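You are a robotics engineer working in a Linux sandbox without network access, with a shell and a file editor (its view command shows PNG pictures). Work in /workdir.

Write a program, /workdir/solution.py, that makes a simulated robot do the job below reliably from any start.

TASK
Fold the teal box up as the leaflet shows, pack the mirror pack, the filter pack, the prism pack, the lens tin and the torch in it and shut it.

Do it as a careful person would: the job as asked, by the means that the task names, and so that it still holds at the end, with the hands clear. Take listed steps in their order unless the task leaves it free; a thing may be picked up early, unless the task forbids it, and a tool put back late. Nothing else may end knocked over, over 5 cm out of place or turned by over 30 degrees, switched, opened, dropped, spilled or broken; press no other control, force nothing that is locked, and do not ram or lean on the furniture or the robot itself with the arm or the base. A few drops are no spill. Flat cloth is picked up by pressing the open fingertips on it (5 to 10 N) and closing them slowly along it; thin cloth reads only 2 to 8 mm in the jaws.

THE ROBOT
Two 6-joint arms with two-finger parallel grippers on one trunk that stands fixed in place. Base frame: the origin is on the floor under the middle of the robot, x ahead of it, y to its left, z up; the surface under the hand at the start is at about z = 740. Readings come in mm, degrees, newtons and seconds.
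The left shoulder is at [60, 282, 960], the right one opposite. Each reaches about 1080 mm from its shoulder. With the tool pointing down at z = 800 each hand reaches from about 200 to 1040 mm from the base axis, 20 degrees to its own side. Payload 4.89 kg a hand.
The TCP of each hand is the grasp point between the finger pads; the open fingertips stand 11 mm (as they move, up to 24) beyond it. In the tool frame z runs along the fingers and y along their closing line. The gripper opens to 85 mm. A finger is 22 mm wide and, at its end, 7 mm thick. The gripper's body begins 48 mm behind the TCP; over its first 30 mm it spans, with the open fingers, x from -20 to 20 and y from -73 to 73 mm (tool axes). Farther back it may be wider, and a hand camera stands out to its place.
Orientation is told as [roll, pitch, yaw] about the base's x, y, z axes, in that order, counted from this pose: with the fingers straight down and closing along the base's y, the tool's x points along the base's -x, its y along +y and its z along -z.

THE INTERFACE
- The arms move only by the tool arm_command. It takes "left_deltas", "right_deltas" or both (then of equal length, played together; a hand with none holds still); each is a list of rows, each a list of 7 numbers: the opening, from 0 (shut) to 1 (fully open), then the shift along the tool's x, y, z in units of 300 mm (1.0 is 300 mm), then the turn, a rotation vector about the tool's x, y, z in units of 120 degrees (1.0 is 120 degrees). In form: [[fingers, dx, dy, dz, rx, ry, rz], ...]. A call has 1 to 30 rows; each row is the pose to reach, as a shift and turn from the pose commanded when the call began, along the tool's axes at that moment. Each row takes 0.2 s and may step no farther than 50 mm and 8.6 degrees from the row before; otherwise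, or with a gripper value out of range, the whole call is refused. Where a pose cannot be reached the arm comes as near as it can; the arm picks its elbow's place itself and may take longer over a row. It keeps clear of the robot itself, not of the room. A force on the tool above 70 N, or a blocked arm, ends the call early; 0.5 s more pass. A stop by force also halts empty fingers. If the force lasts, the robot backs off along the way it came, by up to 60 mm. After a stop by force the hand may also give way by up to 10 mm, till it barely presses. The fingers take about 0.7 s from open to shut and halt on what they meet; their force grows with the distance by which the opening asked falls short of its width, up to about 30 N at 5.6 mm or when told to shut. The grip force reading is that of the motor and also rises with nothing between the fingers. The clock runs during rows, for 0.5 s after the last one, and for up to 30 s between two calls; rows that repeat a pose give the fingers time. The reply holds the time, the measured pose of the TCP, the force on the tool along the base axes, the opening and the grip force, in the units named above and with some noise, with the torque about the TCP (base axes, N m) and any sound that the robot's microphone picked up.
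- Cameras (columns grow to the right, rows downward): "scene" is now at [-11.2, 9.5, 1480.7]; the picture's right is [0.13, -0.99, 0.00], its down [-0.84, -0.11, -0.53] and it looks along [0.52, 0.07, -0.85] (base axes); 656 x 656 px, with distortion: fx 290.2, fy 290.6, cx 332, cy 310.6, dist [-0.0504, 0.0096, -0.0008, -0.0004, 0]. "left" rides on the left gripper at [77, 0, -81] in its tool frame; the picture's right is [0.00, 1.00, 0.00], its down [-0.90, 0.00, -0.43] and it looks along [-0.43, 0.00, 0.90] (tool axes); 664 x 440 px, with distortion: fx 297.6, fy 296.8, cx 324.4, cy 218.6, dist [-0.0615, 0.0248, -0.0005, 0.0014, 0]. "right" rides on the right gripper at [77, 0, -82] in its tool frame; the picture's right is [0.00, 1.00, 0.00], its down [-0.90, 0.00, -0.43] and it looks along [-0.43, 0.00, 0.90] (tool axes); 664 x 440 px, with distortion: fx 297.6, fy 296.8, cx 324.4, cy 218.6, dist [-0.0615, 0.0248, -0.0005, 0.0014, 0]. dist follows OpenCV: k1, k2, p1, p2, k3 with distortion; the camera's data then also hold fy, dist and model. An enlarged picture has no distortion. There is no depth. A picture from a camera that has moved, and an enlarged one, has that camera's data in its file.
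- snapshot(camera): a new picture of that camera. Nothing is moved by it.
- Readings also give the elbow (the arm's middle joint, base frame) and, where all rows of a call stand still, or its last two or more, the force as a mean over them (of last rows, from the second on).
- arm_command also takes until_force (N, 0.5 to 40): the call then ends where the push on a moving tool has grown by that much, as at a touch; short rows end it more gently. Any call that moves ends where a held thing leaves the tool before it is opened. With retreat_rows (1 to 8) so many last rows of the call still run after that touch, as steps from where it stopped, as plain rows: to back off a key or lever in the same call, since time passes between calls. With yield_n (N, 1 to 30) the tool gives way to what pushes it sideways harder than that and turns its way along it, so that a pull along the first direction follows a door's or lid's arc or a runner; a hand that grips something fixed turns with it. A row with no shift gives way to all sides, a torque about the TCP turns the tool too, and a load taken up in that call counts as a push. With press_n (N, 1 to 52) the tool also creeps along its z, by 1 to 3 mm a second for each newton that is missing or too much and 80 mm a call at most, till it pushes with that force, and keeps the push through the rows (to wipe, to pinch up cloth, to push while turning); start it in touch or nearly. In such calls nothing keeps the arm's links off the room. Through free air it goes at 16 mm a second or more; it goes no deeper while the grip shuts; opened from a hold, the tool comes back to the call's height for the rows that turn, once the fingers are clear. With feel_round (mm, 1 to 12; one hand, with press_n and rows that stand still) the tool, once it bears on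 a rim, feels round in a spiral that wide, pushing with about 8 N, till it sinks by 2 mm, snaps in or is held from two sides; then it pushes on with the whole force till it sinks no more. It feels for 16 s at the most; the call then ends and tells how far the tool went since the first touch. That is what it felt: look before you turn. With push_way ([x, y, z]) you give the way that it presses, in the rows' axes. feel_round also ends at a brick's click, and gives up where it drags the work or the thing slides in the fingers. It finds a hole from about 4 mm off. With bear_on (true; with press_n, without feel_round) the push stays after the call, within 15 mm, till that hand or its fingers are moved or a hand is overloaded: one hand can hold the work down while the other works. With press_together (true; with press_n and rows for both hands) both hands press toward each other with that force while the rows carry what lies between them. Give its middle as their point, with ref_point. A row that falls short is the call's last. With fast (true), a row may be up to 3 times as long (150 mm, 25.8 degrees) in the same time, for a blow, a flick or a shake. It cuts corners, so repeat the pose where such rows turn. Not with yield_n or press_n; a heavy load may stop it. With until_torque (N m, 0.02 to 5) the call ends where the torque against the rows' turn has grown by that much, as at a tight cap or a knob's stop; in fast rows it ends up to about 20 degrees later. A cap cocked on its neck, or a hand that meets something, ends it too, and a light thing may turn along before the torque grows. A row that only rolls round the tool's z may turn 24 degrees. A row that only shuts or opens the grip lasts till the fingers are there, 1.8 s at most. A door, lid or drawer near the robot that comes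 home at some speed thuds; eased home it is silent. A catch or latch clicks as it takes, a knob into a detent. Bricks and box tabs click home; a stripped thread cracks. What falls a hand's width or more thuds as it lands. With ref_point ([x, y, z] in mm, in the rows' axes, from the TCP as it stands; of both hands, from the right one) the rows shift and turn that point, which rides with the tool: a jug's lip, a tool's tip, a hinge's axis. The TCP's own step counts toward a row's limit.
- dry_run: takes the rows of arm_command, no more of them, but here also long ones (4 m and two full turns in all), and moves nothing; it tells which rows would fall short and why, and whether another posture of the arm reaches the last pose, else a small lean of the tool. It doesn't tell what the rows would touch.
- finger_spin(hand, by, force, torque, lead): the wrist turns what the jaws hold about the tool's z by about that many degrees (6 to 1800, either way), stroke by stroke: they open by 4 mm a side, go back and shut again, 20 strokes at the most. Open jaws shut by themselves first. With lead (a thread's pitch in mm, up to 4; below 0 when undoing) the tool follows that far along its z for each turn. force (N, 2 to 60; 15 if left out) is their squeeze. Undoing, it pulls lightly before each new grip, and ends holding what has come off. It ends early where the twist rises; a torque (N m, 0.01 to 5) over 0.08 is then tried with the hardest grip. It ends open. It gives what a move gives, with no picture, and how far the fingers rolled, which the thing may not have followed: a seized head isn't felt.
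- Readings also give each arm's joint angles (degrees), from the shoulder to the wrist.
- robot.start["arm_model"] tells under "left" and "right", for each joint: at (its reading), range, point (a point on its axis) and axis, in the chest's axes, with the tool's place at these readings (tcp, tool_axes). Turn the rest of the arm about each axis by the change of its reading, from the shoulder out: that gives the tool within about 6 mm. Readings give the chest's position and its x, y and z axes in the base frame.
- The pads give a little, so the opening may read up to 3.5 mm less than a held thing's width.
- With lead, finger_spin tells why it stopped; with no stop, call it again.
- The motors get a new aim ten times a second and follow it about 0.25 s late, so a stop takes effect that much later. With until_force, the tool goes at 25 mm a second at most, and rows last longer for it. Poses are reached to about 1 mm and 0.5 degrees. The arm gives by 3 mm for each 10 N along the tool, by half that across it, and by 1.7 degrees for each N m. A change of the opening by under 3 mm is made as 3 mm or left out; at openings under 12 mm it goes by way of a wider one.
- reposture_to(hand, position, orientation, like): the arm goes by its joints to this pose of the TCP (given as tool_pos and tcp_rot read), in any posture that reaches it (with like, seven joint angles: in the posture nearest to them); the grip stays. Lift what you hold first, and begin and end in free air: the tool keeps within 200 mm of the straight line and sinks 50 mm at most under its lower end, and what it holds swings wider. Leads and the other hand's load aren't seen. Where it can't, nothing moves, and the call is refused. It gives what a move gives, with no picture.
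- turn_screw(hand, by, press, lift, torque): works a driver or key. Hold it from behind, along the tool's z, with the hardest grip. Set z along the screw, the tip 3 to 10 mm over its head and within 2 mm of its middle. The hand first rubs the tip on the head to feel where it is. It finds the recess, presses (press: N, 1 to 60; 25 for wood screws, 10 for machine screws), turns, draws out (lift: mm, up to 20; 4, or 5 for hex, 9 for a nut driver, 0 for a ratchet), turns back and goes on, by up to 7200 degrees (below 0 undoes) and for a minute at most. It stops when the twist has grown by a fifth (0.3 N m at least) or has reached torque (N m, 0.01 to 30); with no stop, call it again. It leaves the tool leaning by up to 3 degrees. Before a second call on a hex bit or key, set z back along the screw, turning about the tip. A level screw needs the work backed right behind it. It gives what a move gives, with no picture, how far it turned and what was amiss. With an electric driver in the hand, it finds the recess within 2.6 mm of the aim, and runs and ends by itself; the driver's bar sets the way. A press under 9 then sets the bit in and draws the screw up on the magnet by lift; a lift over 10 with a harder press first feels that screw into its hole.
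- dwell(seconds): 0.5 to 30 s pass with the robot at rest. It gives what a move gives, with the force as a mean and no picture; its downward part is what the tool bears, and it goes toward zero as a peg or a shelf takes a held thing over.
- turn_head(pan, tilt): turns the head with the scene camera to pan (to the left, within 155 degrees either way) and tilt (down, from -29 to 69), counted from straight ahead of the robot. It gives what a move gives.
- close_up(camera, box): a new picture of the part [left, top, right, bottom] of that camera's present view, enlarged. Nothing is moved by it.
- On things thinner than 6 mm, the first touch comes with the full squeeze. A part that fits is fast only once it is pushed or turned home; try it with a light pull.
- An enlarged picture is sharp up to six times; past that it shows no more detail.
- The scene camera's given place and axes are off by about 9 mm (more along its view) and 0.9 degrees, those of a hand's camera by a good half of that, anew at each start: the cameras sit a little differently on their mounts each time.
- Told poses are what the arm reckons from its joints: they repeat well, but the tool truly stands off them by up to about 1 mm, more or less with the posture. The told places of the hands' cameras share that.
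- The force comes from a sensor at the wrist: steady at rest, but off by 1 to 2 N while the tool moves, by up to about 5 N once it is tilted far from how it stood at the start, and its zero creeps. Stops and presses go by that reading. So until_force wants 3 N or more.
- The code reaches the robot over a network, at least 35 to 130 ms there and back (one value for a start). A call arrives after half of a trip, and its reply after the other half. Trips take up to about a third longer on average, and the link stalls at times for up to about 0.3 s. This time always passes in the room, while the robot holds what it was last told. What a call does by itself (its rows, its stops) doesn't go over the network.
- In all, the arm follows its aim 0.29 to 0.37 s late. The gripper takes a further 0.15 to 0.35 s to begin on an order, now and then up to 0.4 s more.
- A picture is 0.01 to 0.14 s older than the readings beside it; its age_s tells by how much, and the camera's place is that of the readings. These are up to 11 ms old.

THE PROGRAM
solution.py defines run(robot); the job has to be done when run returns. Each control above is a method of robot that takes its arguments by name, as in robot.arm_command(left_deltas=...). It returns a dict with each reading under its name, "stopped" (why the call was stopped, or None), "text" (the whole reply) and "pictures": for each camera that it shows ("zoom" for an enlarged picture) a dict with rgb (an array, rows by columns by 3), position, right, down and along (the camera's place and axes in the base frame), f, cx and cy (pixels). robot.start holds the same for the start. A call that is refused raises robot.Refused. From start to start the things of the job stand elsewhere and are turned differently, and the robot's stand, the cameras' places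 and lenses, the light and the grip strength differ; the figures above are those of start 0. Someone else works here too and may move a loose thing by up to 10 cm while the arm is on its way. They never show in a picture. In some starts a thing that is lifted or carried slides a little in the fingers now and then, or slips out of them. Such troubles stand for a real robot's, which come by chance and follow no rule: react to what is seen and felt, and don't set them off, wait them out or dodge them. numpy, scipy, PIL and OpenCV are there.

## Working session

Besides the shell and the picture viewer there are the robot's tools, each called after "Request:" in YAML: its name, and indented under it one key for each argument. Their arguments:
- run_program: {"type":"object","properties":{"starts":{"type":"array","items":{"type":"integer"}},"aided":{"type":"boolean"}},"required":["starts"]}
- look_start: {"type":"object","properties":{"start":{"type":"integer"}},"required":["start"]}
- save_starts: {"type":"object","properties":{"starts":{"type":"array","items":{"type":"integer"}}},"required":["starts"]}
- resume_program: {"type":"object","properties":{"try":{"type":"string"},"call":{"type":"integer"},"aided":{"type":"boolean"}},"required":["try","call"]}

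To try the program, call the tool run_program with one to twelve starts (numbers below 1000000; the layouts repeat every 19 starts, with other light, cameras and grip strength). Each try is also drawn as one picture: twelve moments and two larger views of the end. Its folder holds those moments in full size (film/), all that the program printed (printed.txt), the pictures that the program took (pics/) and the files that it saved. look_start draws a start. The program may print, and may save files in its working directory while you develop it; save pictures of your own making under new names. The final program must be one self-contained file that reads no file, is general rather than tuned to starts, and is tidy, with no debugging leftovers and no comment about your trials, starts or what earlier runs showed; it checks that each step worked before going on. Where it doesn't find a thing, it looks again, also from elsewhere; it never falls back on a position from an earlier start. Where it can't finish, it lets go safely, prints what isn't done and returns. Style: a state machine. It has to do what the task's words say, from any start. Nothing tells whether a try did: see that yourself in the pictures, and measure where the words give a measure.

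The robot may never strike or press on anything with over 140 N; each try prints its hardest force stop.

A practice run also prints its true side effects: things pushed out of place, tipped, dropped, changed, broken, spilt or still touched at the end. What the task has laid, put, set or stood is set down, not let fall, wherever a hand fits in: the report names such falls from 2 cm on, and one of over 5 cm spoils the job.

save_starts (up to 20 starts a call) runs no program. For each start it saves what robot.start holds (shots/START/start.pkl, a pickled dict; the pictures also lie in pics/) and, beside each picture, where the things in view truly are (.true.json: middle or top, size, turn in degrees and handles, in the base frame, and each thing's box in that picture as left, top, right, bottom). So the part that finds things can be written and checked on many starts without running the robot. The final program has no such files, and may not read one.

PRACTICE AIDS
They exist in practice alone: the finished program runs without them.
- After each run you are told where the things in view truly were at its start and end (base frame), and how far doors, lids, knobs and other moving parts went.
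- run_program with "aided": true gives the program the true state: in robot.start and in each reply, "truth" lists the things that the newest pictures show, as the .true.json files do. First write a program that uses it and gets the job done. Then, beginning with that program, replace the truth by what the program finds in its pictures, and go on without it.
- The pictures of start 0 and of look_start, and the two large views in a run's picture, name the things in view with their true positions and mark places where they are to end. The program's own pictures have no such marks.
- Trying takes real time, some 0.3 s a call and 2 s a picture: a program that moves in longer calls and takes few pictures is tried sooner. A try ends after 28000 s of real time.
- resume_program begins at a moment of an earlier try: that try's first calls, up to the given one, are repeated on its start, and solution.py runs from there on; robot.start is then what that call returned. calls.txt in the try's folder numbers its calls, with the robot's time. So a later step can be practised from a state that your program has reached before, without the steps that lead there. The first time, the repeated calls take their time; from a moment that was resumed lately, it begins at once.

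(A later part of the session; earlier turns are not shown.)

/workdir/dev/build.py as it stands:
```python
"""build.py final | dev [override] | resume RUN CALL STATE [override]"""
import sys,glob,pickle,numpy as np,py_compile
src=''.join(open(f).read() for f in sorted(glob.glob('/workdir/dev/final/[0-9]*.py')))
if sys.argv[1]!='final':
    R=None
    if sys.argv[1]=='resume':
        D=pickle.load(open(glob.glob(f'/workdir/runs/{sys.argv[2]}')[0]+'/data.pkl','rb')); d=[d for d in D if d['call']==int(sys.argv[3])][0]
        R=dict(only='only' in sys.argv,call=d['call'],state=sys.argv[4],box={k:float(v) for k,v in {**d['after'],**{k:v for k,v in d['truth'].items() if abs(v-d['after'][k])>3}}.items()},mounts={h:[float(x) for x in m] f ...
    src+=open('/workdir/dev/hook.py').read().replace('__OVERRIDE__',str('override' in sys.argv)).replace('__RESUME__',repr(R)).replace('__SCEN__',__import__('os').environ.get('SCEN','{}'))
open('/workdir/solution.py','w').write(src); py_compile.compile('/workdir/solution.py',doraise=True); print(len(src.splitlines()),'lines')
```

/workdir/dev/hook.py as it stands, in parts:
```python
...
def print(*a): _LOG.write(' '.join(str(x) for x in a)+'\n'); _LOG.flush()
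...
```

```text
truly, parts that move: teal box left back ear turns from 90 (shut) to 0 (open) degrees: 0 at the start, -27.9 to 145.5 on the way, 89.5 at the end; teal box back wall turns from 90 (shut) to 0 (open) degrees: -0 at the start, -0 to 90.1 on the way, 88.1 at the end; teal box left lid wing turns from 90 (shut) to 0 (open) degrees: 0 at the start, 0 to 128.2 on the way, 87.8 at the end; teal box lid turns from 90 (shut) to 0 (open) degrees: 0 at the start, -0.3 to 91.9 on the way, 91.9 at the end; teal box left side turns from 90 (shut) to 0 (open) degrees: 0 at the start, 0 to 146.5 on the way, 89.7 at the end; teal box right back ear turns from 90 (shut) to 0 (open) degrees: 0 at the start, -26 to 148.2 on the way, 89.4 at the end; teal box right side turns from 90 (shut) to 0 (open) degrees: 0 at the start, 0 to 145.5 on the way, 89.5 at the end; teal box right front ear turns from 90 (shut) to 0 (open) degrees: -0 at the start, -26.1 to 137.5 on the way, 89.6 at the end
pack_good: the filter pack is not in the fingers
The box is packed and shut.

start 263: the program ran to its end; ended at 1213 s after 537 calls; force stops 0; side effects: none; picture: runs/076_start263/film.png
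truly, at the start (base frame, mm): teal box middle [508.0, 238.0, 741.0], turned 24.0 degrees; mirror pack middle [302.0, -56.0, 753.0], turned -9.0 degrees; teal box inside top [507.0, 239.0, 743.0], turned 24.0 degrees; filter pack middle [391.0, -70.0, 752.0], turned -9.0 degrees; prism pack middle [289.0, -140.0, 755.0], turned -9.0 degrees; lens tin middle [378.0, -154.0, 753.0], turned -9.0 degrees; torch middle [320.0, -231.0, 753.0], turned -9.0 degrees; blue cloth middle [611.0, -359.0, 766.0], its own corners [[733.0, -355.0, 745.0], [625.0, -395.0, 745.0], [490.0, -385.0, 764.0], [623.0, -365.0, 792.0]], 20% lying open; teal box right side middle [609.0, 284.0, 741.0], turned to 0.0 degrees (shut 90.0, open 0.0); grey tray middle [635.0, -385.0, 752.0], turned 180.0 degrees; teal box right back ear middle [561.0, 388.0, 741.0], turned to 0.0 degrees (shut 90.0, open 0.0); teal box right front ear middle [657.0, 176.0, 741.0], turned to -0.0 degrees (shut 90.0, open 0.0); teal box back wall middle [460.0, 343.0, 741.0], turned to -0.0 degrees (shut 90.0, open 0.0); teal box front wall middle [555.0, 132.0, 741.0], turned to -0.0 degrees (shut 90.0, open 0.0); teal box wall top middle [567.0, 107.0, 741.0], turned to -0.0 degrees (shut 90.0, open 0.0); teal box inner wall middle [578.0, 83.0, 741.0], turned to 0.0 degrees (shut 90.0, open 0.0)
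truly, at the end (base frame, mm): teal box middle [437.0, 296.0, 741.0], turned -87.0 degrees; teal box inside top [439.0, 296.0, 743.0], turned -87.0 degrees; cream goods tray middle [333.0, -147.0, 746.0], turned -9.0 degrees; teal box left lid wing middle [436.0, 378.0, 771.0], turned to 87.8 degrees (shut 90.0, open 0.0); teal box left side middle [433.0, 382.0, 766.0], turned to 89.6 degrees (shut 90.0, open 0.0); teal box lid middle [443.0, 296.0, 789.0], turned to 91.6 degrees (shut 90.0, open 0.0); orange t-shirt middle [645.0, 705.0, 746.0], its own corners (two of the hem, then the upper outer ends) [[811.0, 829.0, 742.0], [479.0, 829.0, 742.0], [577.0, 726.0, 745.0], [714.0, 721.0, 745.0]], the middle of its top edge [645.0, 805.0, 746.0], 49% lying open; teal box right side middle [442.0, 209.0, 766.0], turned to 89.5 degrees (shut 90.0, open 0.0); teal box right lid wing middle [444.0, 213.0, 771.0], turned to 87.7 degrees (shut 90.0, open 0.0); teal box wall top middle [349.0, 291.0, 789.0], turned to 92.9 degrees (shut 90.0, open 0.0); teal box back wall middle [529.0, 300.0, 766.0], turned to 88.4 degrees (shut 90.0, open 0.0); teal box lid flap middle [357.0, 292.0, 770.0], turned to 88.2 degrees (shut 90.0, open 0.0); teal box inner wall middle [353.0, 291.0, 766.0], turned to 86.2 degrees (shut 90.0, open 0.0); teal box front wall middle [345.0, 291.0, 766.0], turned to 89.4 degrees (shut 90.0, open 0.0); blue cloth middle [611.0, -359.0, 766.0], its own corners [[733.0, -355.0, 745.0], [625.0, -395.0, 745.0], [490.0, -385.0, 764.0], [623.0, -365.0, 792.0]], 20% lying open; grey tray middle [635.0, -385.0, 752.0], turned 180.0 degrees
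truly, parts that move: teal box right side turns from 90 (shut) to 0 (open) degrees: 0 at the start, 0 to 145.8 on the way, 89.5 at the end; teal box right back ear turns from 90 (shut) to 0 (open) degrees: 0 at the start, -26.9 to 144.7 on the way, 89.5 at the end; teal box right front ear turns from 90 (shut) to 0 (open) degrees: -0 at the start, -26.9 to 135.8 on the way, 89.6 at the end; teal box back wall turns from 90 (shut) to 0 (open) degrees: -0 at the start, -0.1 to 90.5 on the way, 88.4 at the end; teal box front wall turns from 90 (shut) to 0 (open) degrees: -0 at the start, -0 to 91.2 on the way, 89.4 at the end; teal box wall top turns from 90 (shut) to 0 (open) degrees: -0 at the start, -0 to 97.6 on the way, 92.9 at the end; teal box inner wall turns from 90 (shut) to 0 (open) degrees: 0 at the start, 0 to 108.5 on the way, 86.2 at the end; teal box left front ear turns from 90 (shut) to 0 (open) degrees: -0 at the start, -27.9 to 135.3 on the way, 89.6 at the end
The box is packed and shut.

start 264: the program ran to its end; ended at 1220 s after 542 calls; force stops 0; side effects: none; picture: runs/076_start264/film.png
truly, at the start (base frame, mm): teal box middle [526.0, 225.0, 741.0], turned -70.0 degrees; mirror pack middle [334.0, -20.0, 753.0], turned 0.0 degrees; teal box inside top [527.0, 225.0, 743.0], turned -70.0 degrees; filter pack middle [424.0, -20.0, 752.0], turned 0.0 degrees; prism pack middle [334.0, -105.0, 755.0], turned 0.0 degrees; lens tin middle [424.0, -105.0, 753.0], turned 0.0 degrees; torch middle [379.0, -190.0, 753.0], turned 0.0 degrees; blue cloth middle [611.0, -359.0, 766.0], its own corners [[733.0, -355.0, 745.0], [625.0, -395.0, 745.0], [490.0, -385.0, 764.0], [623.0, -365.0, 792.0]], 20% lying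 open; teal box left back ear middle [596.0, 368.0, 741.0], turned to 0.0 degrees (shut 90.0, open 0.0); teal box back wall middle [635.0, 264.0, 741.0], turned to -0.0 degrees (shut 90.0, open 0.0); grey tray middle [635.0, -385.0, 752.0], turned 180.0 degrees; teal box left side middle [488.0, 329.0, 741.0], turned to 0.0 degrees (shut 90.0, open 0.0); teal box left lid wing middle [707.0, 398.0, 741.0], turned to 0.0 degrees (shut 90.0, open 0.0); teal box lid middle [738.0, 302.0, 741.0], turned to 0.0 degrees (shut 90.0, open 0.0); kit box leaflet middle [885.0, -165.0, 873.0], turned -90.0 degrees; teal box right back ear middle [672.0, 160.0, 741.0], turned to 0.0 degrees (shut 90.0, open 0.0)
truly, at the end (base frame, mm): teal box middle [436.0, 293.0, 741.0], turned -90.0 degrees; teal box inside top [438.0, 293.0, 743.0], turned -90.0 degrees; cream goods tray middle [379.0, -105.0, 746.0], turned 0.0 degrees; teal box left lid wing middle [439.0, 376.0, 771.0], turned to 87.7 degrees (shut 90.0, open 0.0); teal box left side middle [437.0, 379.0, 766.0], turned to 89.6 degrees (shut 90.0, open 0.0); orange t-shirt middle [645.0, 705.0, 746.0], its own corners (two of the hem, then the upper outer ends) [[811.0, 829.0, 742.0], [479.0, 829.0, 742.0], [576.0, 726.0, 745.0], [714.0, 721.0, 745.0]], the middle of its top edge [645.0, 805.0, 746.0], 49% lying open; teal box lid middle [442.0, 293.0, 789.0], turned to 91.2 degrees (shut 90.0, open 0.0); teal box right side middle [436.0, 206.0, 766.0], turned to 89.2 degrees (shut 90.0, open 0.0); teal box right lid wing middle [439.0, 210.0, 771.0], turned to 87.7 degrees (shut 90.0, open 0.0); teal box wall top middle [348.0, 293.0, 790.0], turned to 90.4 degrees (shut 90.0, open 0.0); teal box back wall middle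 [529.0, 293.0, 766.0], turned to 88.9 degrees (shut 90.0, open 0.0); teal box lid flap middle [356.0, 293.0, 770.0], turned to 88.8 degrees (shut 90.0, open 0.0); teal box inner wall middle [352.0, 293.0, 766.0], turned to 88.7 degrees (shut 90.0, open 0.0); teal box front wall middle [345.0, 293.0, 766.0], turned to 89.4 degrees (shut 90.0, open 0.0); blue cloth middle [611.0, -359.0, 766.0], its own corners [[733.0, -355.0, 745.0], [625.0, -395.0, 745.0], [490.0, -385.0, 764.0], [623.0, -365.0, 792.0]], 20% lying open; grey tray middle [635.0, -385.0, 752.0], turned 180.0 degrees
truly, parts that move: teal box left back ear turns from 90 (shut) to 0 (open) degrees: 0 at the start, -27.9 to 142.5 on the way, 89.5 at the end; teal box back wall turns from 90 (shut) to 0 (open) degrees: -0 at the start, -0.2 to 90.4 on the way, 88.9 at the end; teal box left side turns from 90 (shut) to 0 (open) degrees: 0 at the start, 0 to 146.6 on the way, 89.6 at the end; teal box left lid wing turns from 90 (shut) to 0 (open) degrees: 0 at the start, 0 to 127.7 on the way, 87.7 at the end; teal box lid turns from 90 (shut) to 0 (open) degrees: 0 at the start, -0.2 to 91.2 on the way, 91.2 at the end; teal box right back ear turns from 90 (shut) to 0 (open) degrees: 0 at the start, -24.6 to 149.5 on the way, 89.5 at the end; teal box right front ear turns from 90 (shut) to 0 (open) degrees: -0 at the start, -24.6 to 136.6 on the way, 89.6 at the end; teal box right side turns from 90 (shut) to 0 (open) degrees: 0 at the start, 0 to 144.9 on the way, 89.2 at the end
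The box is packed and shut.

start 265: the program ran to its end; ended at 1217 s after 530 calls; force stops 0; side effects: none; picture: runs/076_start265/film.png
truly, at the start (base frame, mm): teal box middle [517.0, 192.0, 741.0], turned 34.0 degrees; mirror pack middle [340.0, -156.0, 753.0], turned 75.0 degrees; teal box inside top [516.0, 193.0, 743.0], turned 34.0 degrees; filter pack middle [364.0, -69.0, 752.0], turned 75.0 degrees; prism pack middle [422.0, -178.0, 755.0], turned 75.0 degrees; lens tin middle [446.0, -91.0, 753.0], turned 75.0 degrees; torch middle [516.0, -157.0, 753.0], turned 75.0 degrees; teal box right side middle [608.0, 254.0, 741.0], turned to 0.0 degrees (shut 90.0, open 0.0); teal box right back ear middle [543.0, 349.0, 741.0], turned to 0.0 degrees (shut 90.0, open 0.0); blue cloth middle [661.0, -408.0, 766.0], its own corners [[783.0, -405.0, 745.0], [675.0, -445.0, 745.0], [540.0, -435.0, 764.0], [673.0, -415.0, 792.0]], 20% lying open; teal box back wall middle [451.0, 287.0, 741.0], turned to -0.0 degrees (shut 90.0, open 0.0); teal box right front ear middle [674.0, 157.0, 741.0], turned to -0.0 degrees (shut 90.0, open 0.0); teal box front wall middle [582.0, 96.0, 741.0], turned to -0.0 degrees (shut 90.0, open 0.0); teal box wall top middle [597.0, 74.0, 741.0], turned to -0.0 degrees (shut 90.0, open 0.0); grey tray middle [685.0, -435.0, 752.0], turned -180.0 degrees; teal box left side middle [425.0, 129.0, 741.0], turned to 0.0 degrees (shut 90.0, open 0.0)
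truly, at the end (base frame, mm): teal box inside top [438.0, 295.0, 743.0], turned -90.0 degrees; cream goods tray middle [434.0, -135.0, 746.0], turned 75.0 degrees; teal box left lid wing middle [439.0, 377.0, 771.0], turned to 87.8 degrees (shut 90.0, open 0.0); teal box left side middle [436.0, 381.0, 766.0], turned to 89.8 degrees (shut 90.0, open 0.0); teal box lid middle [442.0, 295.0, 789.0], turned to 91.3 degrees (shut 90.0, open 0.0); teal box right side middle [436.0, 208.0, 766.0], turned to 89.7 degrees (shut 90.0, open 0.0); teal box right lid wing middle [438.0, 212.0, 771.0], turned to 87.8 degrees (shut 90.0, open 0.0); orange t-shirt middle [695.0, 655.0, 746.0], its own corners (two of the hem, then the upper outer ends) [[861.0, 779.0, 742.0], [528.0, 779.0, 742.0], [626.0, 676.0, 745.0], [763.0, 672.0, 745.0]], the middle of its top edge [695.0, 755.0, 746.0], 49% lying open; teal box wall top middle [348.0, 295.0, 789.0], turned to 91.0 degrees (shut 90.0, open 0.0); teal box back wall middle [528.0, 294.0, 766.0], turned to 88.9 degrees (shut 90.0, open 0.0); teal box lid flap middle [355.0, 295.0, 769.0], turned to 88.7 degrees (shut 90.0, open 0.0); teal box inner wall middle [351.0, 295.0, 766.0], turned to 88.2 degrees (shut 90.0, open 0.0); teal box front wall middle [344.0, 295.0, 766.0], turned to 89.4 degrees (shut 90.0, open 0.0)
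truly, parts that move: teal box right side turns from 90 (shut) to 0 (open) degrees: 0 at the start, 0 to 146.8 on the way, 89.7 at the end; teal box right back ear turns from 90 (shut) to 0 (open) degrees: 0 at the start, -28 to 148.1 on the way, 89.5 at the end; teal box back wall turns from 90 (shut) to 0 (open) degrees: -0 at the start, -0.1 to 90.3 on the way, 88.9 at the end; teal box right front ear turns from 90 (shut) to 0 (open) degrees: -0 at the start, -28 to 135.1 on the way, 89.6 at the end; teal box front wall turns from 90 (shut) to 0 (open) degrees: -0 at the start, -0 to 90.6 on the way, 89.4 at the end; teal box wall top turns from 90 (shut) to 0 (open) degrees: -0 at the start, -0 to 97.7 on the way, 91 at the end; teal box left side turns from 90 (shut) to 0 (open) degrees: 0 at the start, 0 to 148.4 on the way, 89.8 at the end; teal box left front ear turns from 90 (shut) to 0 (open) degrees: -0 at the start, -35.3 to 134.5 on the way, 89.6 at the end
The box is packed and shut.

start 266: the program ran to its end; ended at 1177 s after 528 calls; force stops 0; side effects: none; picture: runs/076_start266/film.png
truly, at the start (base frame, mm): teal box middle [476.0, 216.0, 741.0], turned -80.0 degrees; mirror pack middle [486.0, -93.0, 753.0], turned -90.0 degrees; teal box inside top [478.0, 216.0, 743.0], turned -80.0 degrees; filter pack middle [486.0, -183.0, 752.0], turned -90.0 degrees; prism pack middle [401.0, -93.0, 755.0], turned -90.0 degrees; lens tin middle [401.0, -183.0, 753.0], turned -90.0 degrees; torch middle [316.0, -137.0, 753.0], turned -90.0 degrees; teal box lid middle [699.0, 254.0, 741.0], turned to 0.0 degrees (shut 90.0, open 0.0); teal box back wall middle [590.0, 235.0, 741.0], turned to -0.0 degrees (shut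 90.0, open 0.0); teal box right lid wing middle [719.0, 155.0, 741.0], turned to 0.0 degrees (shut 90.0, open 0.0); blue cloth middle [611.0, -359.0, 766.0], its own corners [[733.0, -355.0, 745.0], [625.0, -395.0, 745.0], [490.0, -385.0, 764.0], [623.0, -365.0, 792.0]], 20% lying open; teal box right back ear middle [608.0, 126.0, 741.0], turned to 0.0 degrees (shut 90.0, open 0.0); teal box left lid wing middle [686.0, 353.0, 741.0], turned to 0.0 degrees (shut 90.0, open 0.0); teal box left back ear middle [571.0, 344.0, 741.0], turned to 0.0 degrees (shut 90.0, open 0.0); teal box lid flap middle [804.0, 271.0, 741.0], turned to 0.0 degrees (shut 90.0, open 0.0); grey tray middle [635.0, -385.0, 752.0], turned 180.0 degrees
truly, at the end (base frame, mm): teal box middle [435.0, 295.0, 741.0], turned -91.0 degrees; teal box inside top [437.0, 295.0, 743.0], turned -91.0 degrees; cream goods tray middle [401.0, -138.0, 746.0], turned -90.0 degrees; teal box left lid wing middle [439.0, 378.0, 770.0], turned to 87.8 degrees (shut 90.0, open 0.0); teal box left side middle [437.0, 382.0, 766.0], turned to 89.6 degrees (shut 90.0, open 0.0); orange t-shirt middle [645.0, 705.0, 746.0], its own corners (two of the hem, then the upper outer ends) [[811.0, 829.0, 742.0], [479.0, 829.0, 742.0], [576.0, 726.0, 745.0], [714.0, 721.0, 745.0]], the middle of its top edge [645.0, 805.0, 746.0], 49% lying open; teal box lid middle [442.0, 295.0, 789.0], turned to 91.7 degrees (shut 90.0, open 0.0); teal box right side middle [434.0, 208.0, 766.0], turned to 89.4 degrees (shut 90.0, open 0.0); teal box right lid wing middle [438.0, 212.0, 770.0], turned to 87.7 degrees (shut 90.0, open 0.0); teal box wall top middle [347.0, 296.0, 789.0], turned to 92.1 degrees (shut 90.0, open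 0.0); teal box back wall middle [528.0, 294.0, 766.0], turned to 88.6 degrees (shut 90.0, open 0.0); teal box lid flap middle [355.0, 296.0, 769.0], turned to 88.2 degrees (shut 90.0, open 0.0); teal box inner wall middle [351.0, 296.0, 766.0], turned to 87.1 degrees (shut 90.0, open 0.0); teal box front wall middle [344.0, 296.0, 766.0], turned to 89.4 degrees (shut 90.0, open 0.0); blue cloth middle [611.0, -359.0, 766.0], its own corners [[733.0, -355.0, 745.0], [625.0, -395.0, 745.0], [490.0, -385.0, 764.0], [623.0, -365.0, 792.0]], 20% lying open; grey tray middle [635.0, -385.0, 752.0], turned 180.0 degrees
truly, parts that move: teal box lid turns from 90 (shut) to 0 (open) degrees: 0 at the start, -0.2 to 91.7 on the way, 91.7 at the end; teal box back wall turns from 90 (shut) to 0 (open) degrees: -0 at the start, -0 to 90.1 on the way, 88.6 at the end; teal box right lid wing turns from 90 (shut) to 0 (open) degrees: 0 at the start, 0 to 126.7 on the way, 87.7 at the end; teal box right back ear turns from 90 (shut) to 0 (open) degrees: 0 at the start, -27.9 to 148.2 on the way, 89.5 at the end; teal box left lid wing turns from 90 (shut) to 0 (open) degrees: 0 at the start, 0 to 127.9 on the way, 87.8 at the end; teal box left back ear turns from 90 (shut) to 0 (open) degrees: 0 at the start, -28.2 to 144.4 on the way, 89.5 at the end; teal box lid flap turns from 90 (shut) to 0 (open) degrees: 0 at the start, 0 to 121.6 on the way, 88.2 at the end; teal box right front ear turns from 90 (shut) to 0 (open) degrees: -0 at the start, -27.9 to 137.2 on the way, 89.6 at the end
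The box is packed and shut.

start 267: the program ran to its end; ended at 1193 s after 522 calls; force stops 0; side effects: none; picture: runs/076_start267/film.png
truly, at the start (base frame, mm): teal box middle [392.0, 234.0, 741.0], turned -74.0 degrees; mirror pack middle [473.0, -91.0, 753.0], turned -82.0 degrees; teal box inside top [393.0, 234.0, 743.0], turned -74.0 degrees; filter pack middle [486.0, -181.0, 752.0], turned -82.0 degrees; prism pack middle [389.0, -104.0, 755.0], turned -82.0 degrees; lens tin middle [402.0, -193.0, 753.0], turned -82.0 degrees; torch middle [311.0, -161.0, 753.0], turned -82.0 degrees; teal box right lid wing middle [640.0, 199.0, 741.0], turned to 0.0 degrees (shut 90.0, open 0.0); blue cloth middle [611.0, -359.0, 766.0], its own corners [[733.0, -355.0, 745.0], [625.0, -395.0, 745.0], [490.0, -385.0, 764.0], [623.0, -365.0, 792.0]], 20% lying open; teal box lid middle [610.0, 295.0, 741.0], turned to 0.0 degrees (shut 90.0, open 0.0); teal box lid flap middle [711.0, 324.0, 741.0], turned to 0.0 degrees (shut 90.0, open 0.0); teal box right back ear middle [533.0, 159.0, 741.0], turned to 0.0 degrees (shut 90.0, open 0.0); grey tray middle [635.0, -385.0, 752.0], turned 180.0 degrees; teal box back wall middle [503.0, 265.0, 741.0], turned to -0.0 degrees (shut 90.0, open 0.0); teal box left lid wing middle [585.0, 393.0, 741.0], turned to 0.0 degrees (shut 90.0, open 0.0); cream goods tray middle [395.0, -148.0, 746.0], turned -82.0 degrees
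truly, at the end (base frame, mm): teal box middle [435.0, 295.0, 741.0], turned -88.0 degrees; teal box inside top [437.0, 295.0, 743.0], turned -88.0 degrees; cream goods tray middle [395.0, -148.0, 746.0], turned -82.0 degrees; teal box left lid wing middle [436.0, 377.0, 770.0], turned to 87.7 degrees (shut 90.0, open 0.0); teal box left side middle [432.0, 381.0, 766.0], turned to 89.5 degrees (shut 90.0, open 0.0); orange t-shirt middle [645.0, 705.0, 746.0], its own corners (two of the hem, then the upper outer ends) [[811.0, 829.0, 742.0], [479.0, 829.0, 742.0], [576.0, 726.0, 745.0], [714.0, 721.0, 745.0]], the middle of its top edge [645.0, 805.0, 746.0], 49% lying open; teal box lid middle [441.0, 295.0, 789.0], turned to 91.9 degrees (shut 90.0, open 0.0); teal box right side middle [438.0, 208.0, 766.0], turned to 89.4 degrees (shut 90.0, open 0.0); teal box right lid wing middle [441.0, 212.0, 770.0], turned to 87.7 degrees (shut 90.0, open 0.0); teal box wall top middle [347.0, 292.0, 789.0], turned to 92.0 degrees (shut 90.0, open 0.0); teal box back wall middle [527.0, 298.0, 766.0], turned to 88.6 degrees (shut 90.0, open 0.0); teal box lid flap middle [355.0, 292.0, 768.0], turned to 88.1 degrees (shut 90.0, open 0.0); teal box inner wall middle [351.0, 292.0, 766.0], turned to 87.1 degrees (shut 90.0, open 0.0); teal box front wall middle [344.0, 292.0, 766.0], turned to 89.4 degrees (shut 90.0, open 0.0); blue cloth middle [611.0, -359.0, 766.0], its own corners [[733.0, -355.0, 745.0], [625.0, -395.0, 745.0], [490.0, -385.0, 764.0], [623.0, -365.0, 792.0]], 20% lying open; grey tray middle [635.0, -385.0, 752.0], turned 180.0 degrees
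truly, parts that move: teal box right lid wing turns from 90 (shut) to 0 (open) degrees: 0 at the start, -0.3 to 127 on the way, 87.7 at the end; teal box lid turns from 90 (shut) to 0 (open) degrees: 0 at the start, -0.2 to 91.9 on the way, 91.9 at the end; teal box lid flap turns from 90 (shut) to 0 (open) degrees: 0 at the start, 0 to 122.5 on the way, 88.1 at the end; teal box right back ear turns from 90 (shut) to 0 (open) degrees: 0 at the start, -27.9 to 145.7 on the way, 89.5 at the end; teal box back wall turns from 90 (shut) to 0 (open) degrees: -0 at the start, -0 to 90.5 on the way, 88.6 at the end; teal box left lid wing turns from 90 (shut) to 0 (open) degrees: 0 at the start, 0 to 127.9 on the way, 87.7 at the end; teal box right side turns from 90 (shut) to 0 (open) degrees: 0 at the start, 0 to 146.6 on the way, 89.4 at the end; teal box right front ear turns from 90 (shut) to 0 (open) degrees: -0 at the start, -27.9 to 139.5 on the way, 89.6 at the end
The box is packed and shut.

start 268: the program ran to its end; ended at 1239 s after 536 calls; force stops 0; side effects: none; picture: runs/076_start268/film.png
truly, at the start (base frame, mm): teal box middle [456.0, 183.0, 741.0], turned -108.0 degrees; mirror pack middle [342.0, -104.0, 753.0], turned 82.0 degrees; teal box inside top [457.0, 182.0, 743.0], turned -108.0 degrees; filter pack middle [354.0, -14.0, 752.0], turned 82.0 degrees; prism pack middle [426.0, -115.0, 755.0], turned 82.0 degrees; lens tin middle [439.0, -26.0, 753.0], turned 82.0 degrees; torch middle [517.0, -82.0, 753.0], turned 82.0 degrees; blue cloth middle [661.0, -309.0, 766.0], its own corners [[783.0, -305.0, 745.0], [675.0, -345.0, 745.0], [540.0, -335.0, 764.0], [673.0, -315.0, 792.0]], 20% lying open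; teal box left back ear middle [599.0, 252.0, 741.0], turned to 0.0 degrees (shut 90.0, open 0.0); grey tray middle [685.0, -335.0, 752.0], turned 180.0 degrees; teal box left lid wing middle [705.0, 207.0, 741.0], turned to 0.0 degrees (shut 90.0, open 0.0); teal box left side middle [490.0, 288.0, 741.0], turned to 0.0 degrees (shut 90.0, open 0.0); cream goods tray middle [432.0, -71.0, 746.0], turned 82.0 degrees; teal box back wall middle [566.0, 147.0, 741.0], turned to -0.0 degrees (shut 90.0, open 0.0); teal box lid middle [671.0, 112.0, 741.0], turned to 0.0 degrees (shut 90.0, open 0.0); teal box right lid wing middle [642.0, 16.0, 741.0], turned to 0.0 degrees (shut 90.0, open 0.0)
truly, at the end (base frame, mm): teal box middle [436.0, 293.0, 741.0], turned -91.0 degrees; teal box inside top [437.0, 293.0, 743.0], turned -91.0 degrees; cream goods tray middle [432.0, -71.0, 746.0], turned 82.0 degrees; teal box left lid wing middle [440.0, 375.0, 770.0], turned to 87.7 degrees (shut 90.0, open 0.0); teal box left side middle [437.0, 379.0, 766.0], turned to 89.4 degrees (shut 90.0, open 0.0); teal box lid middle [442.0, 293.0, 789.0], turned to 91.7 degrees (shut 90.0, open 0.0); teal box right side middle [435.0, 206.0, 766.0], turned to 89.2 degrees (shut 90.0, open 0.0); teal box right lid wing middle [438.0, 210.0, 770.0], turned to 87.7 degrees (shut 90.0, open 0.0); teal box wall top middle [347.0, 294.0, 789.0], turned to 90.7 degrees (shut 90.0, open 0.0); teal box back wall middle [528.0, 292.0, 766.0], turned to 88.6 degrees (shut 90.0, open 0.0); teal box lid flap middle [355.0, 293.0, 769.0], turned to 88.1 degrees (shut 90.0, open 0.0); teal box inner wall middle [351.0, 293.0, 766.0], turned to 88.5 degrees (shut 90.0, open 0.0); teal box front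 wall middle [344.0, 294.0, 766.0], turned to 89.4 degrees (shut 90.0, open 0.0); orange t-shirt middle [695.0, 755.0, 746.0], its own corners (two of the hem, then the upper outer ends) [[861.0, 879.0, 742.0], [529.0, 879.0, 742.0], [626.0, 776.0, 745.0], [764.0, 771.0, 745.0]], the middle of its top edge [695.0, 855.0, 746.0], 49% lying open; blue cloth middle [661.0, -309.0, 766.0], its own corners [[783.0, -305.0, 745.0], [675.0, -345.0, 745.0], [540.0, -335.0, 764.0], [673.0, -315.0, 792.0]], 20% lying open; grey tray middle [685.0, -335.0, 752.0], turned 180.0 degrees
truly, parts that move: teal box left back ear turns from 90 (shut) to 0 (open) degrees: 0 at the start, -27.9 to 143.1 on the way, 89.5 at the end; teal box left lid wing turns from 90 (shut) to 0 (open) degrees: 0 at the start, 0 to 127.8 on the way, 87.7 at the end; teal box left side turns from 90 (shut) to 0 (open) degrees: 0 at the start, 0 to 146.6 on the way, 89.4 at the end; teal box back wall turns from 90 (shut) to 0 (open) degrees: -0 at the start, -0.1 to 90.3 on the way, 88.6 at the end; teal box lid turns from 90 (shut) to 0 (open) degrees: 0 at the start, -0.2 to 91.7 on the way, 91.7 at the end; teal box right lid wing turns from 90 (shut) to 0 (open) degrees: 0 at the start, 0 to 126.9 on the way, 87.7 at the end; teal box right back ear turns from 90 (shut) to 0 (open) degrees: 0 at the start, -21.4 to 146.5 on the way, 89.5 at the end; teal box right side turns from 90 (shut) to 0 (open) degrees: 0 at the start, 0 to 143.7 on the way, 89.2 at the end
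The box is packed and shut.

start 269: the program ran to its end; ended at 1191 s after 528 calls; force stops 0; side effects: none; picture: runs/076_start269/film.png
truly, at the start (base frame, mm): teal box middle [400.0, 193.0, 741.0], turned -69.0 degrees; mirror pack middle [355.0, -195.0, 753.0], turned 122.0 degrees; teal box inside top [402.0, 194.0, 743.0], turned -69.0 degrees; filter pack middle [307.0, -119.0, 752.0], turned 122.0 degrees; prism pack middle [427.0, -150.0, 755.0], turned 122.0 degrees; lens tin middle [379.0, -74.0, 753.0], turned 122.0 degrees; torch middle [475.0, -67.0, 753.0], turned 122.0 degrees; teal box lid middle [611.0, 276.0, 741.0], turned to 0.0 degrees (shut 90.0, open 0.0); teal box right lid wing middle [650.0, 183.0, 741.0], turned to 0.0 degrees (shut 90.0, open 0.0); teal box lid flap middle [709.0, 314.0, 741.0], turned to 0.0 degrees (shut 90.0, open 0.0); blue cloth middle [611.0, -359.0, 766.0], its own corners [[733.0, -355.0, 745.0], [625.0, -395.0, 745.0], [490.0, -385.0, 764.0], [623.0, -365.0, 792.0]], 20% lying open; teal box left lid wing middle [577.0, 371.0, 741.0], turned to 0.0 degrees (shut 90.0, open 0.0); teal box back wall middle [508.0, 235.0, 741.0], turned to -0.0 degrees (shut 90.0, open 0.0); teal box right back ear middle [547.0, 132.0, 741.0], turned to 0.0 degrees (shut 90.0, open 0.0); grey tray middle [635.0, -385.0, 752.0], turned 180.0 degrees; teal box left back ear middle [467.0, 338.0, 741.0], turned to 0.0 degrees (shut 90.0, open 0.0)
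truly, at the end (base frame, mm): teal box middle [438.0, 293.0, 741.0], turned -88.0 degrees; teal box inside top [439.0, 293.0, 743.0], turned -88.0 degrees; cream goods tray middle [403.0, -112.0, 746.0], turned 122.0 degrees; teal box left lid wing middle [438.0, 375.0, 770.0], turned to 87.8 degrees (shut 90.0, open 0.0); teal box left side middle [435.0, 379.0, 766.0], turned to 89.9 degrees (shut 90.0, open 0.0); orange t-shirt middle [645.0, 705.0, 746.0], its own corners (two of the hem, then the upper outer ends) [[811.0, 829.0, 742.0], [479.0, 829.0, 742.0], [576.0, 726.0, 745.0], [714.0, 721.0, 745.0]], the middle of its top edge [645.0, 805.0, 746.0], 49% lying open; teal box lid middle [444.0, 293.0, 789.0], turned to 91.5 degrees (shut 90.0, open 0.0); teal box right side middle [440.0, 206.0, 766.0], turned to 89.5 degrees (shut 90.0, open 0.0); teal box right lid wing middle [443.0, 210.0, 770.0], turned to 87.7 degrees (shut 90.0, open 0.0); teal box wall top middle [349.0, 290.0, 789.0], turned to 92.7 degrees (shut 90.0, open 0.0); teal box back wall middle [530.0, 295.0, 766.0], turned to 88.7 degrees (shut 90.0, open 0.0); teal box lid flap middle [357.0, 290.0, 769.0], turned to 88.3 degrees (shut 90.0, open 0.0); teal box inner wall middle [353.0, 290.0, 766.0], turned to 86.4 degrees (shut 90.0, open 0.0); teal box front wall middle [346.0, 290.0, 766.0], turned to 89.4 degrees (shut 90.0, open 0.0); blue cloth middle [611.0, -359.0, 766.0], its own corners [[733.0, -355.0, 745.0], [625.0, -395.0, 745.0], [490.0, -385.0, 764.0], [623.0, -365.0, 792.0]], 20% lying open; grey tray middle [635.0, -385.0, 752.0], turned 180.0 degrees
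truly, parts that move: teal box lid turns from 90 (shut) to 0 (open) degrees: 0 at the start, -0.2 to 91.5 on the way, 91.5 at the end; teal box right lid wing turns from 90 (shut) to 0 (open) degrees: 0 at the start, -0.1 to 126.6 on the way, 87.7 at the end; teal box lid flap turns from 90 (shut) to 0 (open) degrees: 0 at the start, -0.6 to 121.6 on the way, 88.3 at the end; teal box left lid wing turns from 90 (shut) to 0 (open) degrees: 0 at the start, 0 to 128.3 on the way, 87.8 at the end; teal box back wall turns from 90 (shut) to 0 (open) degrees: -0 at the start, -0.3 to 90.5 on the way, 88.7 at the end; teal box right back ear turns from 90 (shut) to 0 (open) degrees: 0 at the start, -24.5 to 145.2 on the way, 89.5 at the end; teal box left back ear turns from 90 (shut) to 0 (open) degrees: 0 at the start, -28.3 to 144.9 on the way, 89.5 at the end; teal box right front ear turns from 90 (shut) to 0 (open) degrees: -0 at the start, -24.6 to 137.5 on the way, 89.6 at the end
The box is packed and shut.

start 270: the program ran to its end; ended at 1484 s after 645 calls; force stops 0; side effects: none; picture: runs/076_start270/film.png
truly, at the start (base frame, mm): teal box middle [391.0, 214.0, 741.0], turned -69.0 degrees; mirror pack middle [332.0, -196.0, 753.0], turned 121.0 degrees; teal box inside top [392.0, 214.0, 743.0], turned -69.0 degrees; filter pack middle [285.0, -119.0, 752.0], turned 121.0 degrees; prism pack middle [404.0, -151.0, 755.0], turned 121.0 degrees; lens tin middle [358.0, -75.0, 753.0], turned 121.0 degrees; torch middle [454.0, -69.0, 753.0], turned 121.0 degrees; blue cloth middle [611.0, -359.0, 766.0], its own corners [[733.0, -355.0, 745.0], [625.0, -395.0, 745.0], [490.0, -385.0, 764.0], [623.0, -365.0, 792.0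]], 20% lying open; teal box right lid wing middle [641.0, 204.0, 741.0], turned to 0.0 degrees (shut 90.0, open 0.0); teal box right back ear middle [538.0, 153.0, 741.0], turned to 0.0 degrees (shut 90.0, open 0.0); grey tray middle [635.0, -385.0, 752.0], turned 180.0 degrees; teal box lid middle [601.0, 296.0, 741.0], turned to 0.0 degrees (shut 90.0, open 0.0); teal box back wall middle [499.0, 256.0, 741.0], turned to -0.0 degrees (shut 90.0, open 0.0); kit box leaflet middle [885.0, -165.0, 873.0], turned -90.0 degrees; teal box lid flap middle [700.0, 335.0, 741.0], turned to 0.0 degrees (shut 90.0, open 0.0); teal box right side middle [431.0, 111.0, 741.0], turned to 0.0 degrees (shut 90.0, open 0.0)
truly, at the end (base frame, mm): teal box middle [435.0, 293.0, 741.0], turned -89.0 degrees; teal box inside top [437.0, 293.0, 743.0], turned -89.0 degrees; cream goods tray middle [381.0, -113.0, 746.0], turned 121.0 degrees; teal box left lid wing middle [437.0, 376.0, 770.0], turned to 87.8 degrees (shut 90.0, open 0.0); teal box left side middle [433.0, 380.0, 766.0], turned to 89.8 degrees (shut 90.0, open 0.0); orange t-shirt middle [645.0, 705.0, 746.0], its own corners (two of the hem, then the upper outer ends) [[811.0, 829.0, 742.0], [479.0, 829.0, 742.0], [576.0, 726.0, 745.0], [714.0, 721.0, 745.0]], the middle of its top edge [645.0, 805.0, 746.0], 49% lying open; teal box lid middle [441.0, 293.0, 789.0], turned to 91.9 degrees (shut 90.0, open 0.0); teal box right side middle [436.0, 206.0, 766.0], turned to 89.7 degrees (shut 90.0, open 0.0); teal box right lid wing middle [439.0, 210.0, 770.0], turned to 87.8 degrees (shut 90.0, open 0.0); teal box wall top middle [346.0, 291.0, 790.0], turned to 89.9 degrees (shut 90.0, open 0.0); teal box back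 wall middle [527.0, 295.0, 766.0], turned to 88.4 degrees (shut 90.0, open 0.0); teal box lid flap middle [354.0, 292.0, 769.0], turned to 88.0 degrees (shut 90.0, open 0.0); teal box inner wall middle [350.0, 292.0, 766.0], turned to 89.2 degrees (shut 90.0, open 0.0); teal box front wall middle [343.0, 291.0, 766.0], turned to 89.4 degrees (shut 90.0, open 0.0); blue cloth middle [611.0, -359.0, 766.0], its own corners [[733.0, -355.0, 745.0], [625.0, -395.0, 745.0], [490.0, -385.0, 764.0], [623.0, -365.0, 792.0]], 20% lying open; grey tray middle [635.0, -385.0, 752.0], turned 180.0 degrees
truly, parts that move: teal box right lid wing turns from 90 (shut) to 0 (open) degrees: 0 at the start, 0 to 126.9 on the way, 87.8 at the end; teal box right back ear turns from 90 (shut) to 0 (open) degrees: 0 at the start, -27.9 to 145.3 on the way, 89.5 at the end; teal box lid turns from 90 (shut) to 0 (open) degrees: 0 at the start, -0.2 to 91.9 on the way, 91.9 at the end; teal box back wall turns from 90 (shut) to 0 (open) degrees: -0 at the start, -0 to 90.4 on the way, 88.4 at the end; teal box lid flap turns from 90 (shut) to 0 (open) degrees: 0 at the start, 0 to 122.2 on the way, 88 at the end; teal box right side turns from 90 (shut) to 0 (open) degrees: 0 at the start, 0 to 146.5 on the way, 89.7 at the end; teal box right front ear turns from 90 (shut) to 0 (open) degrees: -0 at the start, -27.9 to 135.4 on the way, 89.6 at the end; teal box left back ear turns from 90 (shut) to 0 (open) degrees: 0 at the start, -33.2 to 145.7 on the way, 89.5 at the end
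pack_good: the fingers don't get round the mirror pack
The box is packed and shut.

start 271: the program ran to its end; ended at 1197 s after 537 calls; force stops 0; side effects: none; picture: runs/076_start271/film.png
truly, at the start (base frame, mm): teal box middle [512.0, 309.0, 741.0], turned -51.0 degrees; mirror pack middle [486.0, 62.0, 753.0], turned -20.0 degrees; teal box inside top [513.0, 310.0, 743.0], turned -51.0 degrees; filter pack middle [571.0, 32.0, 752.0], turned -20.0 degrees; prism pack middle [458.0, -18.0, 755.0], turned -20.0 degrees; lens tin middle [543.0, -49.0, 753.0], turned -20.0 degrees; torch middle [472.0, -113.0, 753.0], turned -20.0 degrees; teal box back wall middle [601.0, 382.0, 741.0], turned to -0.0 degrees (shut 90.0, open 0.0); teal box right back ear middle [671.0, 296.0, 741.0], turned to 0.0 degrees (shut 90.0, open 0.0); teal box left back ear middle [531.0, 467.0, 741.0], turned to 0.0 degrees (shut 90.0, open 0.0); teal box right side middle [582.0, 223.0, 741.0], turned to 0.0 degrees (shut 90.0, open 0.0); teal box left side middle [442.0, 394.0, 741.0], turned to 0.0 degrees (shut 90.0, open 0.0); teal box lid middle [687.0, 452.0, 741.0], turned to 0.0 degrees (shut 90.0, open 0.0); teal box right lid wing middle [753.0, 376.0, 741.0], turned to 0.0 degrees (shut 90.0, open 0.0); teal box left lid wing middle [626.0, 532.0, 741.0], turned to 0.0 degrees (shut 90.0, open 0.0); teal box front wall middle [422.0, 235.0, 741.0], turned to -0.0 degrees (shut 90.0, open 0.0)
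truly, at the end (base frame, mm): teal box middle [436.0, 293.0, 741.0], turned -91.0 degrees; teal box inside top [437.0, 293.0, 743.0], turned -91.0 degrees; cream goods tray middle [500.0, -33.0, 746.0], turned -20.0 degrees; teal box left lid wing middle [439.0, 375.0, 771.0], turned to 87.6 degrees (shut 90.0, open 0.0); teal box left side middle [437.0, 380.0, 766.0], turned to 89.1 degrees (shut 90.0, open 0.0); teal box lid middle [441.0, 293.0, 790.0], turned to 90.0 degrees (shut 90.0, open 0.0); teal box right side middle [435.0, 206.0, 766.0], turned to 89.1 degrees (shut 90.0, open 0.0); teal box right lid wing middle [437.0, 210.0, 771.0], turned to 87.6 degrees (shut 90.0, open 0.0); teal box wall top middle [347.0, 294.0, 790.0], turned to 88.6 degrees (shut 90.0, open 0.0); teal box back wall middle [527.0, 292.0, 766.0], turned to 89.9 degrees (shut 90.0, open 0.0); teal box lid flap middle [354.0, 294.0, 770.0], turned to 90.1 degrees (shut 90.0, open 0.0); teal box inner wall middle [351.0, 294.0, 766.0], turned to 90.5 degrees (shut 90.0, open 0.0); teal box front wall middle [344.0, 294.0, 766.0], turned to 89.4 degrees (shut 90.0, open 0.0); orange t-shirt middle [745.0, 755.0, 746.0], its own corners (two of the hem, then the upper outer ends) [[911.0, 879.0, 742.0], [579.0, 879.0, 742.0], [676.0, 776.0, 745.0], [814.0, 771.0, 745.0]], the middle of its top edge [745.0, 855.0, 746.0], 49% lying open; blue cloth middle [711.0, -309.0, 766.0], its own corners [[833.0, -305.0, 745.0], [725.0, -345.0, 745.0], [590.0, -335.0, 764.0], [723.0, -315.0, 792.0]], 20% lying open
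truly, parts that move: teal box back wall turns from 90 (shut) to 0 (open) degrees: -0 at the start, -0.1 to 90.5 on the way, 89.9 at the end; teal box right back ear turns from 90 (shut) to 0 (open) degrees: 0 at the start, -25.5 to 146.4 on the way, 89.6 at the end; teal box left back ear turns from 90 (shut) to 0 (open) degrees: 0 at the start, -26.2 to 143.4 on the way, 89.6 at the end; teal box right side turns from 90 (shut) to 0 (open) degrees: 0 at the start, 0 to 145.3 on the way, 89.1 at the end; teal box left side turns from 90 (shut) to 0 (open) degrees: 0 at the start, 0 to 145.5 on the way, 89.1 at the end; teal box lid turns from 90 (shut) to 0 (open) degrees: 0 at the start, -0.2 to 90 on the way, 90 at the end; teal box right lid wing turns from 90 (shut) to 0 (open) degrees: 0 at the start, 0 to 126.2 on the way, 87.6 at the end; teal box left lid wing turns from 90 (shut) to 0 (open) degrees: 0 at the start, 0 to 128.2 on the way, 87.6 at the end
The box is packed and shut.
```

```bash
cd /workdir; cat dev/packed.py | head -20; python3 dev/packed.py 076 7; ls runs/076_start270/pics | grep png | sed 's/.png//; s/_left/L/; s/_right/R/' | tr '\n' ' '; echo; ls runs/076_start269/pics | grep png | sed 's/.png//; s/_left/L/; s/_right/R/' | tr '\n' ' '
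```

```text
import sys,glob,re,os
from PIL import Image, ImageDraw
run=sys.argv[1]; back=int(sys.argv[2]) if len(sys.argv)>2 else 8
ds=sorted(glob.glob(f'runs/{run}_start*'))
W,H=442,293
m=Image.new('RGB',(W*3,H*((len(ds)+2)//3)))
for i,d in enumerate(ds):
    ps=sorted(glob.glob(d+'/pics/*_left.png'),key=lambda p:int(os.path.basename(p).split('_')[0]))
    p=ps[-back]
    im=Image.open(p).convert('RGB').resize((W,H))
    ImageDraw.Draw(im).text((4,4),d[5:]+' '+os.path.basename(p),fill=(255,255,0))
    m.paste(im,(W*(i%3),H*(i//3)))
m.save('/tmp/m.png')
000L 000R 000_scene 001_scene 006L 008L 012L 017R 020R 022R 034R 057L 060L 062L 074L 076L 083L 107L 109L 115R 143L 146L 151L 180L 182L 188R 209L 211L 217R 238L 240L 245R 266L 268L 274R 293L 295L 300R 337L 339L 341L 351L 353L 358L 377L 379L 385L 401L 403L 408L 425L 427L 432L 450L 452L 457L 474L 476L 480R 482R 493L 495L 499R 501R 514L 516L 521R 523R 525R 530R 531R 541L 543L 547R 549R 551R 553R 559R 560R 570L 572L 576R 578R 583R 584R 595L 597L 601R 603R 608R 609R 619L 621L 626R 628R 633R 634R 644L 646L 668L 670L 689L 691L 702L 704L 
000L 000R 000_scene 001_scene 006L 008L 012L 017R 020R 022R 034L 060L 062L 065L 076L 078L 085R 106L 108L 114R 142L 145L 150L 179L 182L 187R 207L 209L 215R 254L 256L 258L 268L 270L 276L 295L 297L 303L 319L 321L 326L 343L 345L 351L 369L 371L 376L 393L 395L 399R 401R 407R 408R 418L 420L 424R 426R 428R 430R 436R 437R 447L 449L 453R 455R 461R 462R 472L 474L 478R 480R 485R 486R 497L 499L 503R 505R 510R 511R 522L 524L 545L 547L 567L 569L 579L 582L 
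```

View /tmp/m.png

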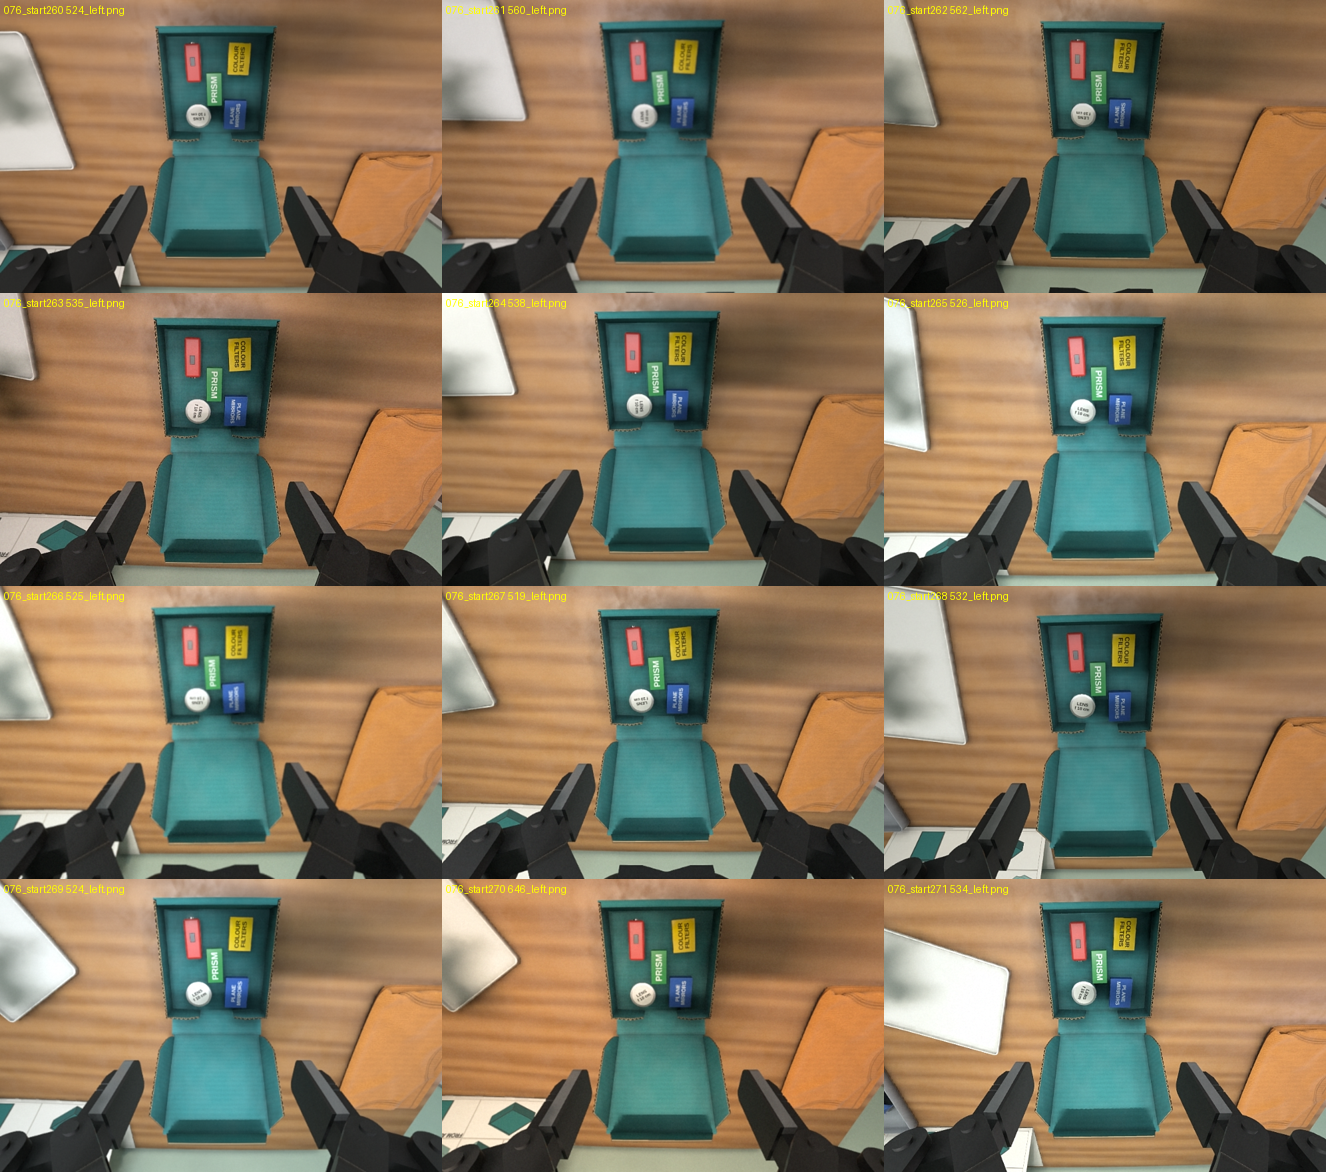

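```bash
cd /workdir; python3 dev/build.py dev; for d in runs/06[45]_start* runs/07[126]_start*; do python3 - "$d" <<'E'
import sys,glob,os
d=sys.argv[1]
n=sum(1 for l in open(d+'/calls.txt') if 'dwell' in l)
if n!=15 and n!=16: print(os.path.basename(d),n,end='; ')
E
done; echo; grep -c dwell runs/076_start269/calls.txt
```

```text
1670 lines
065_start221 14; 072_start236 20; 076_start270 18; 
15
```

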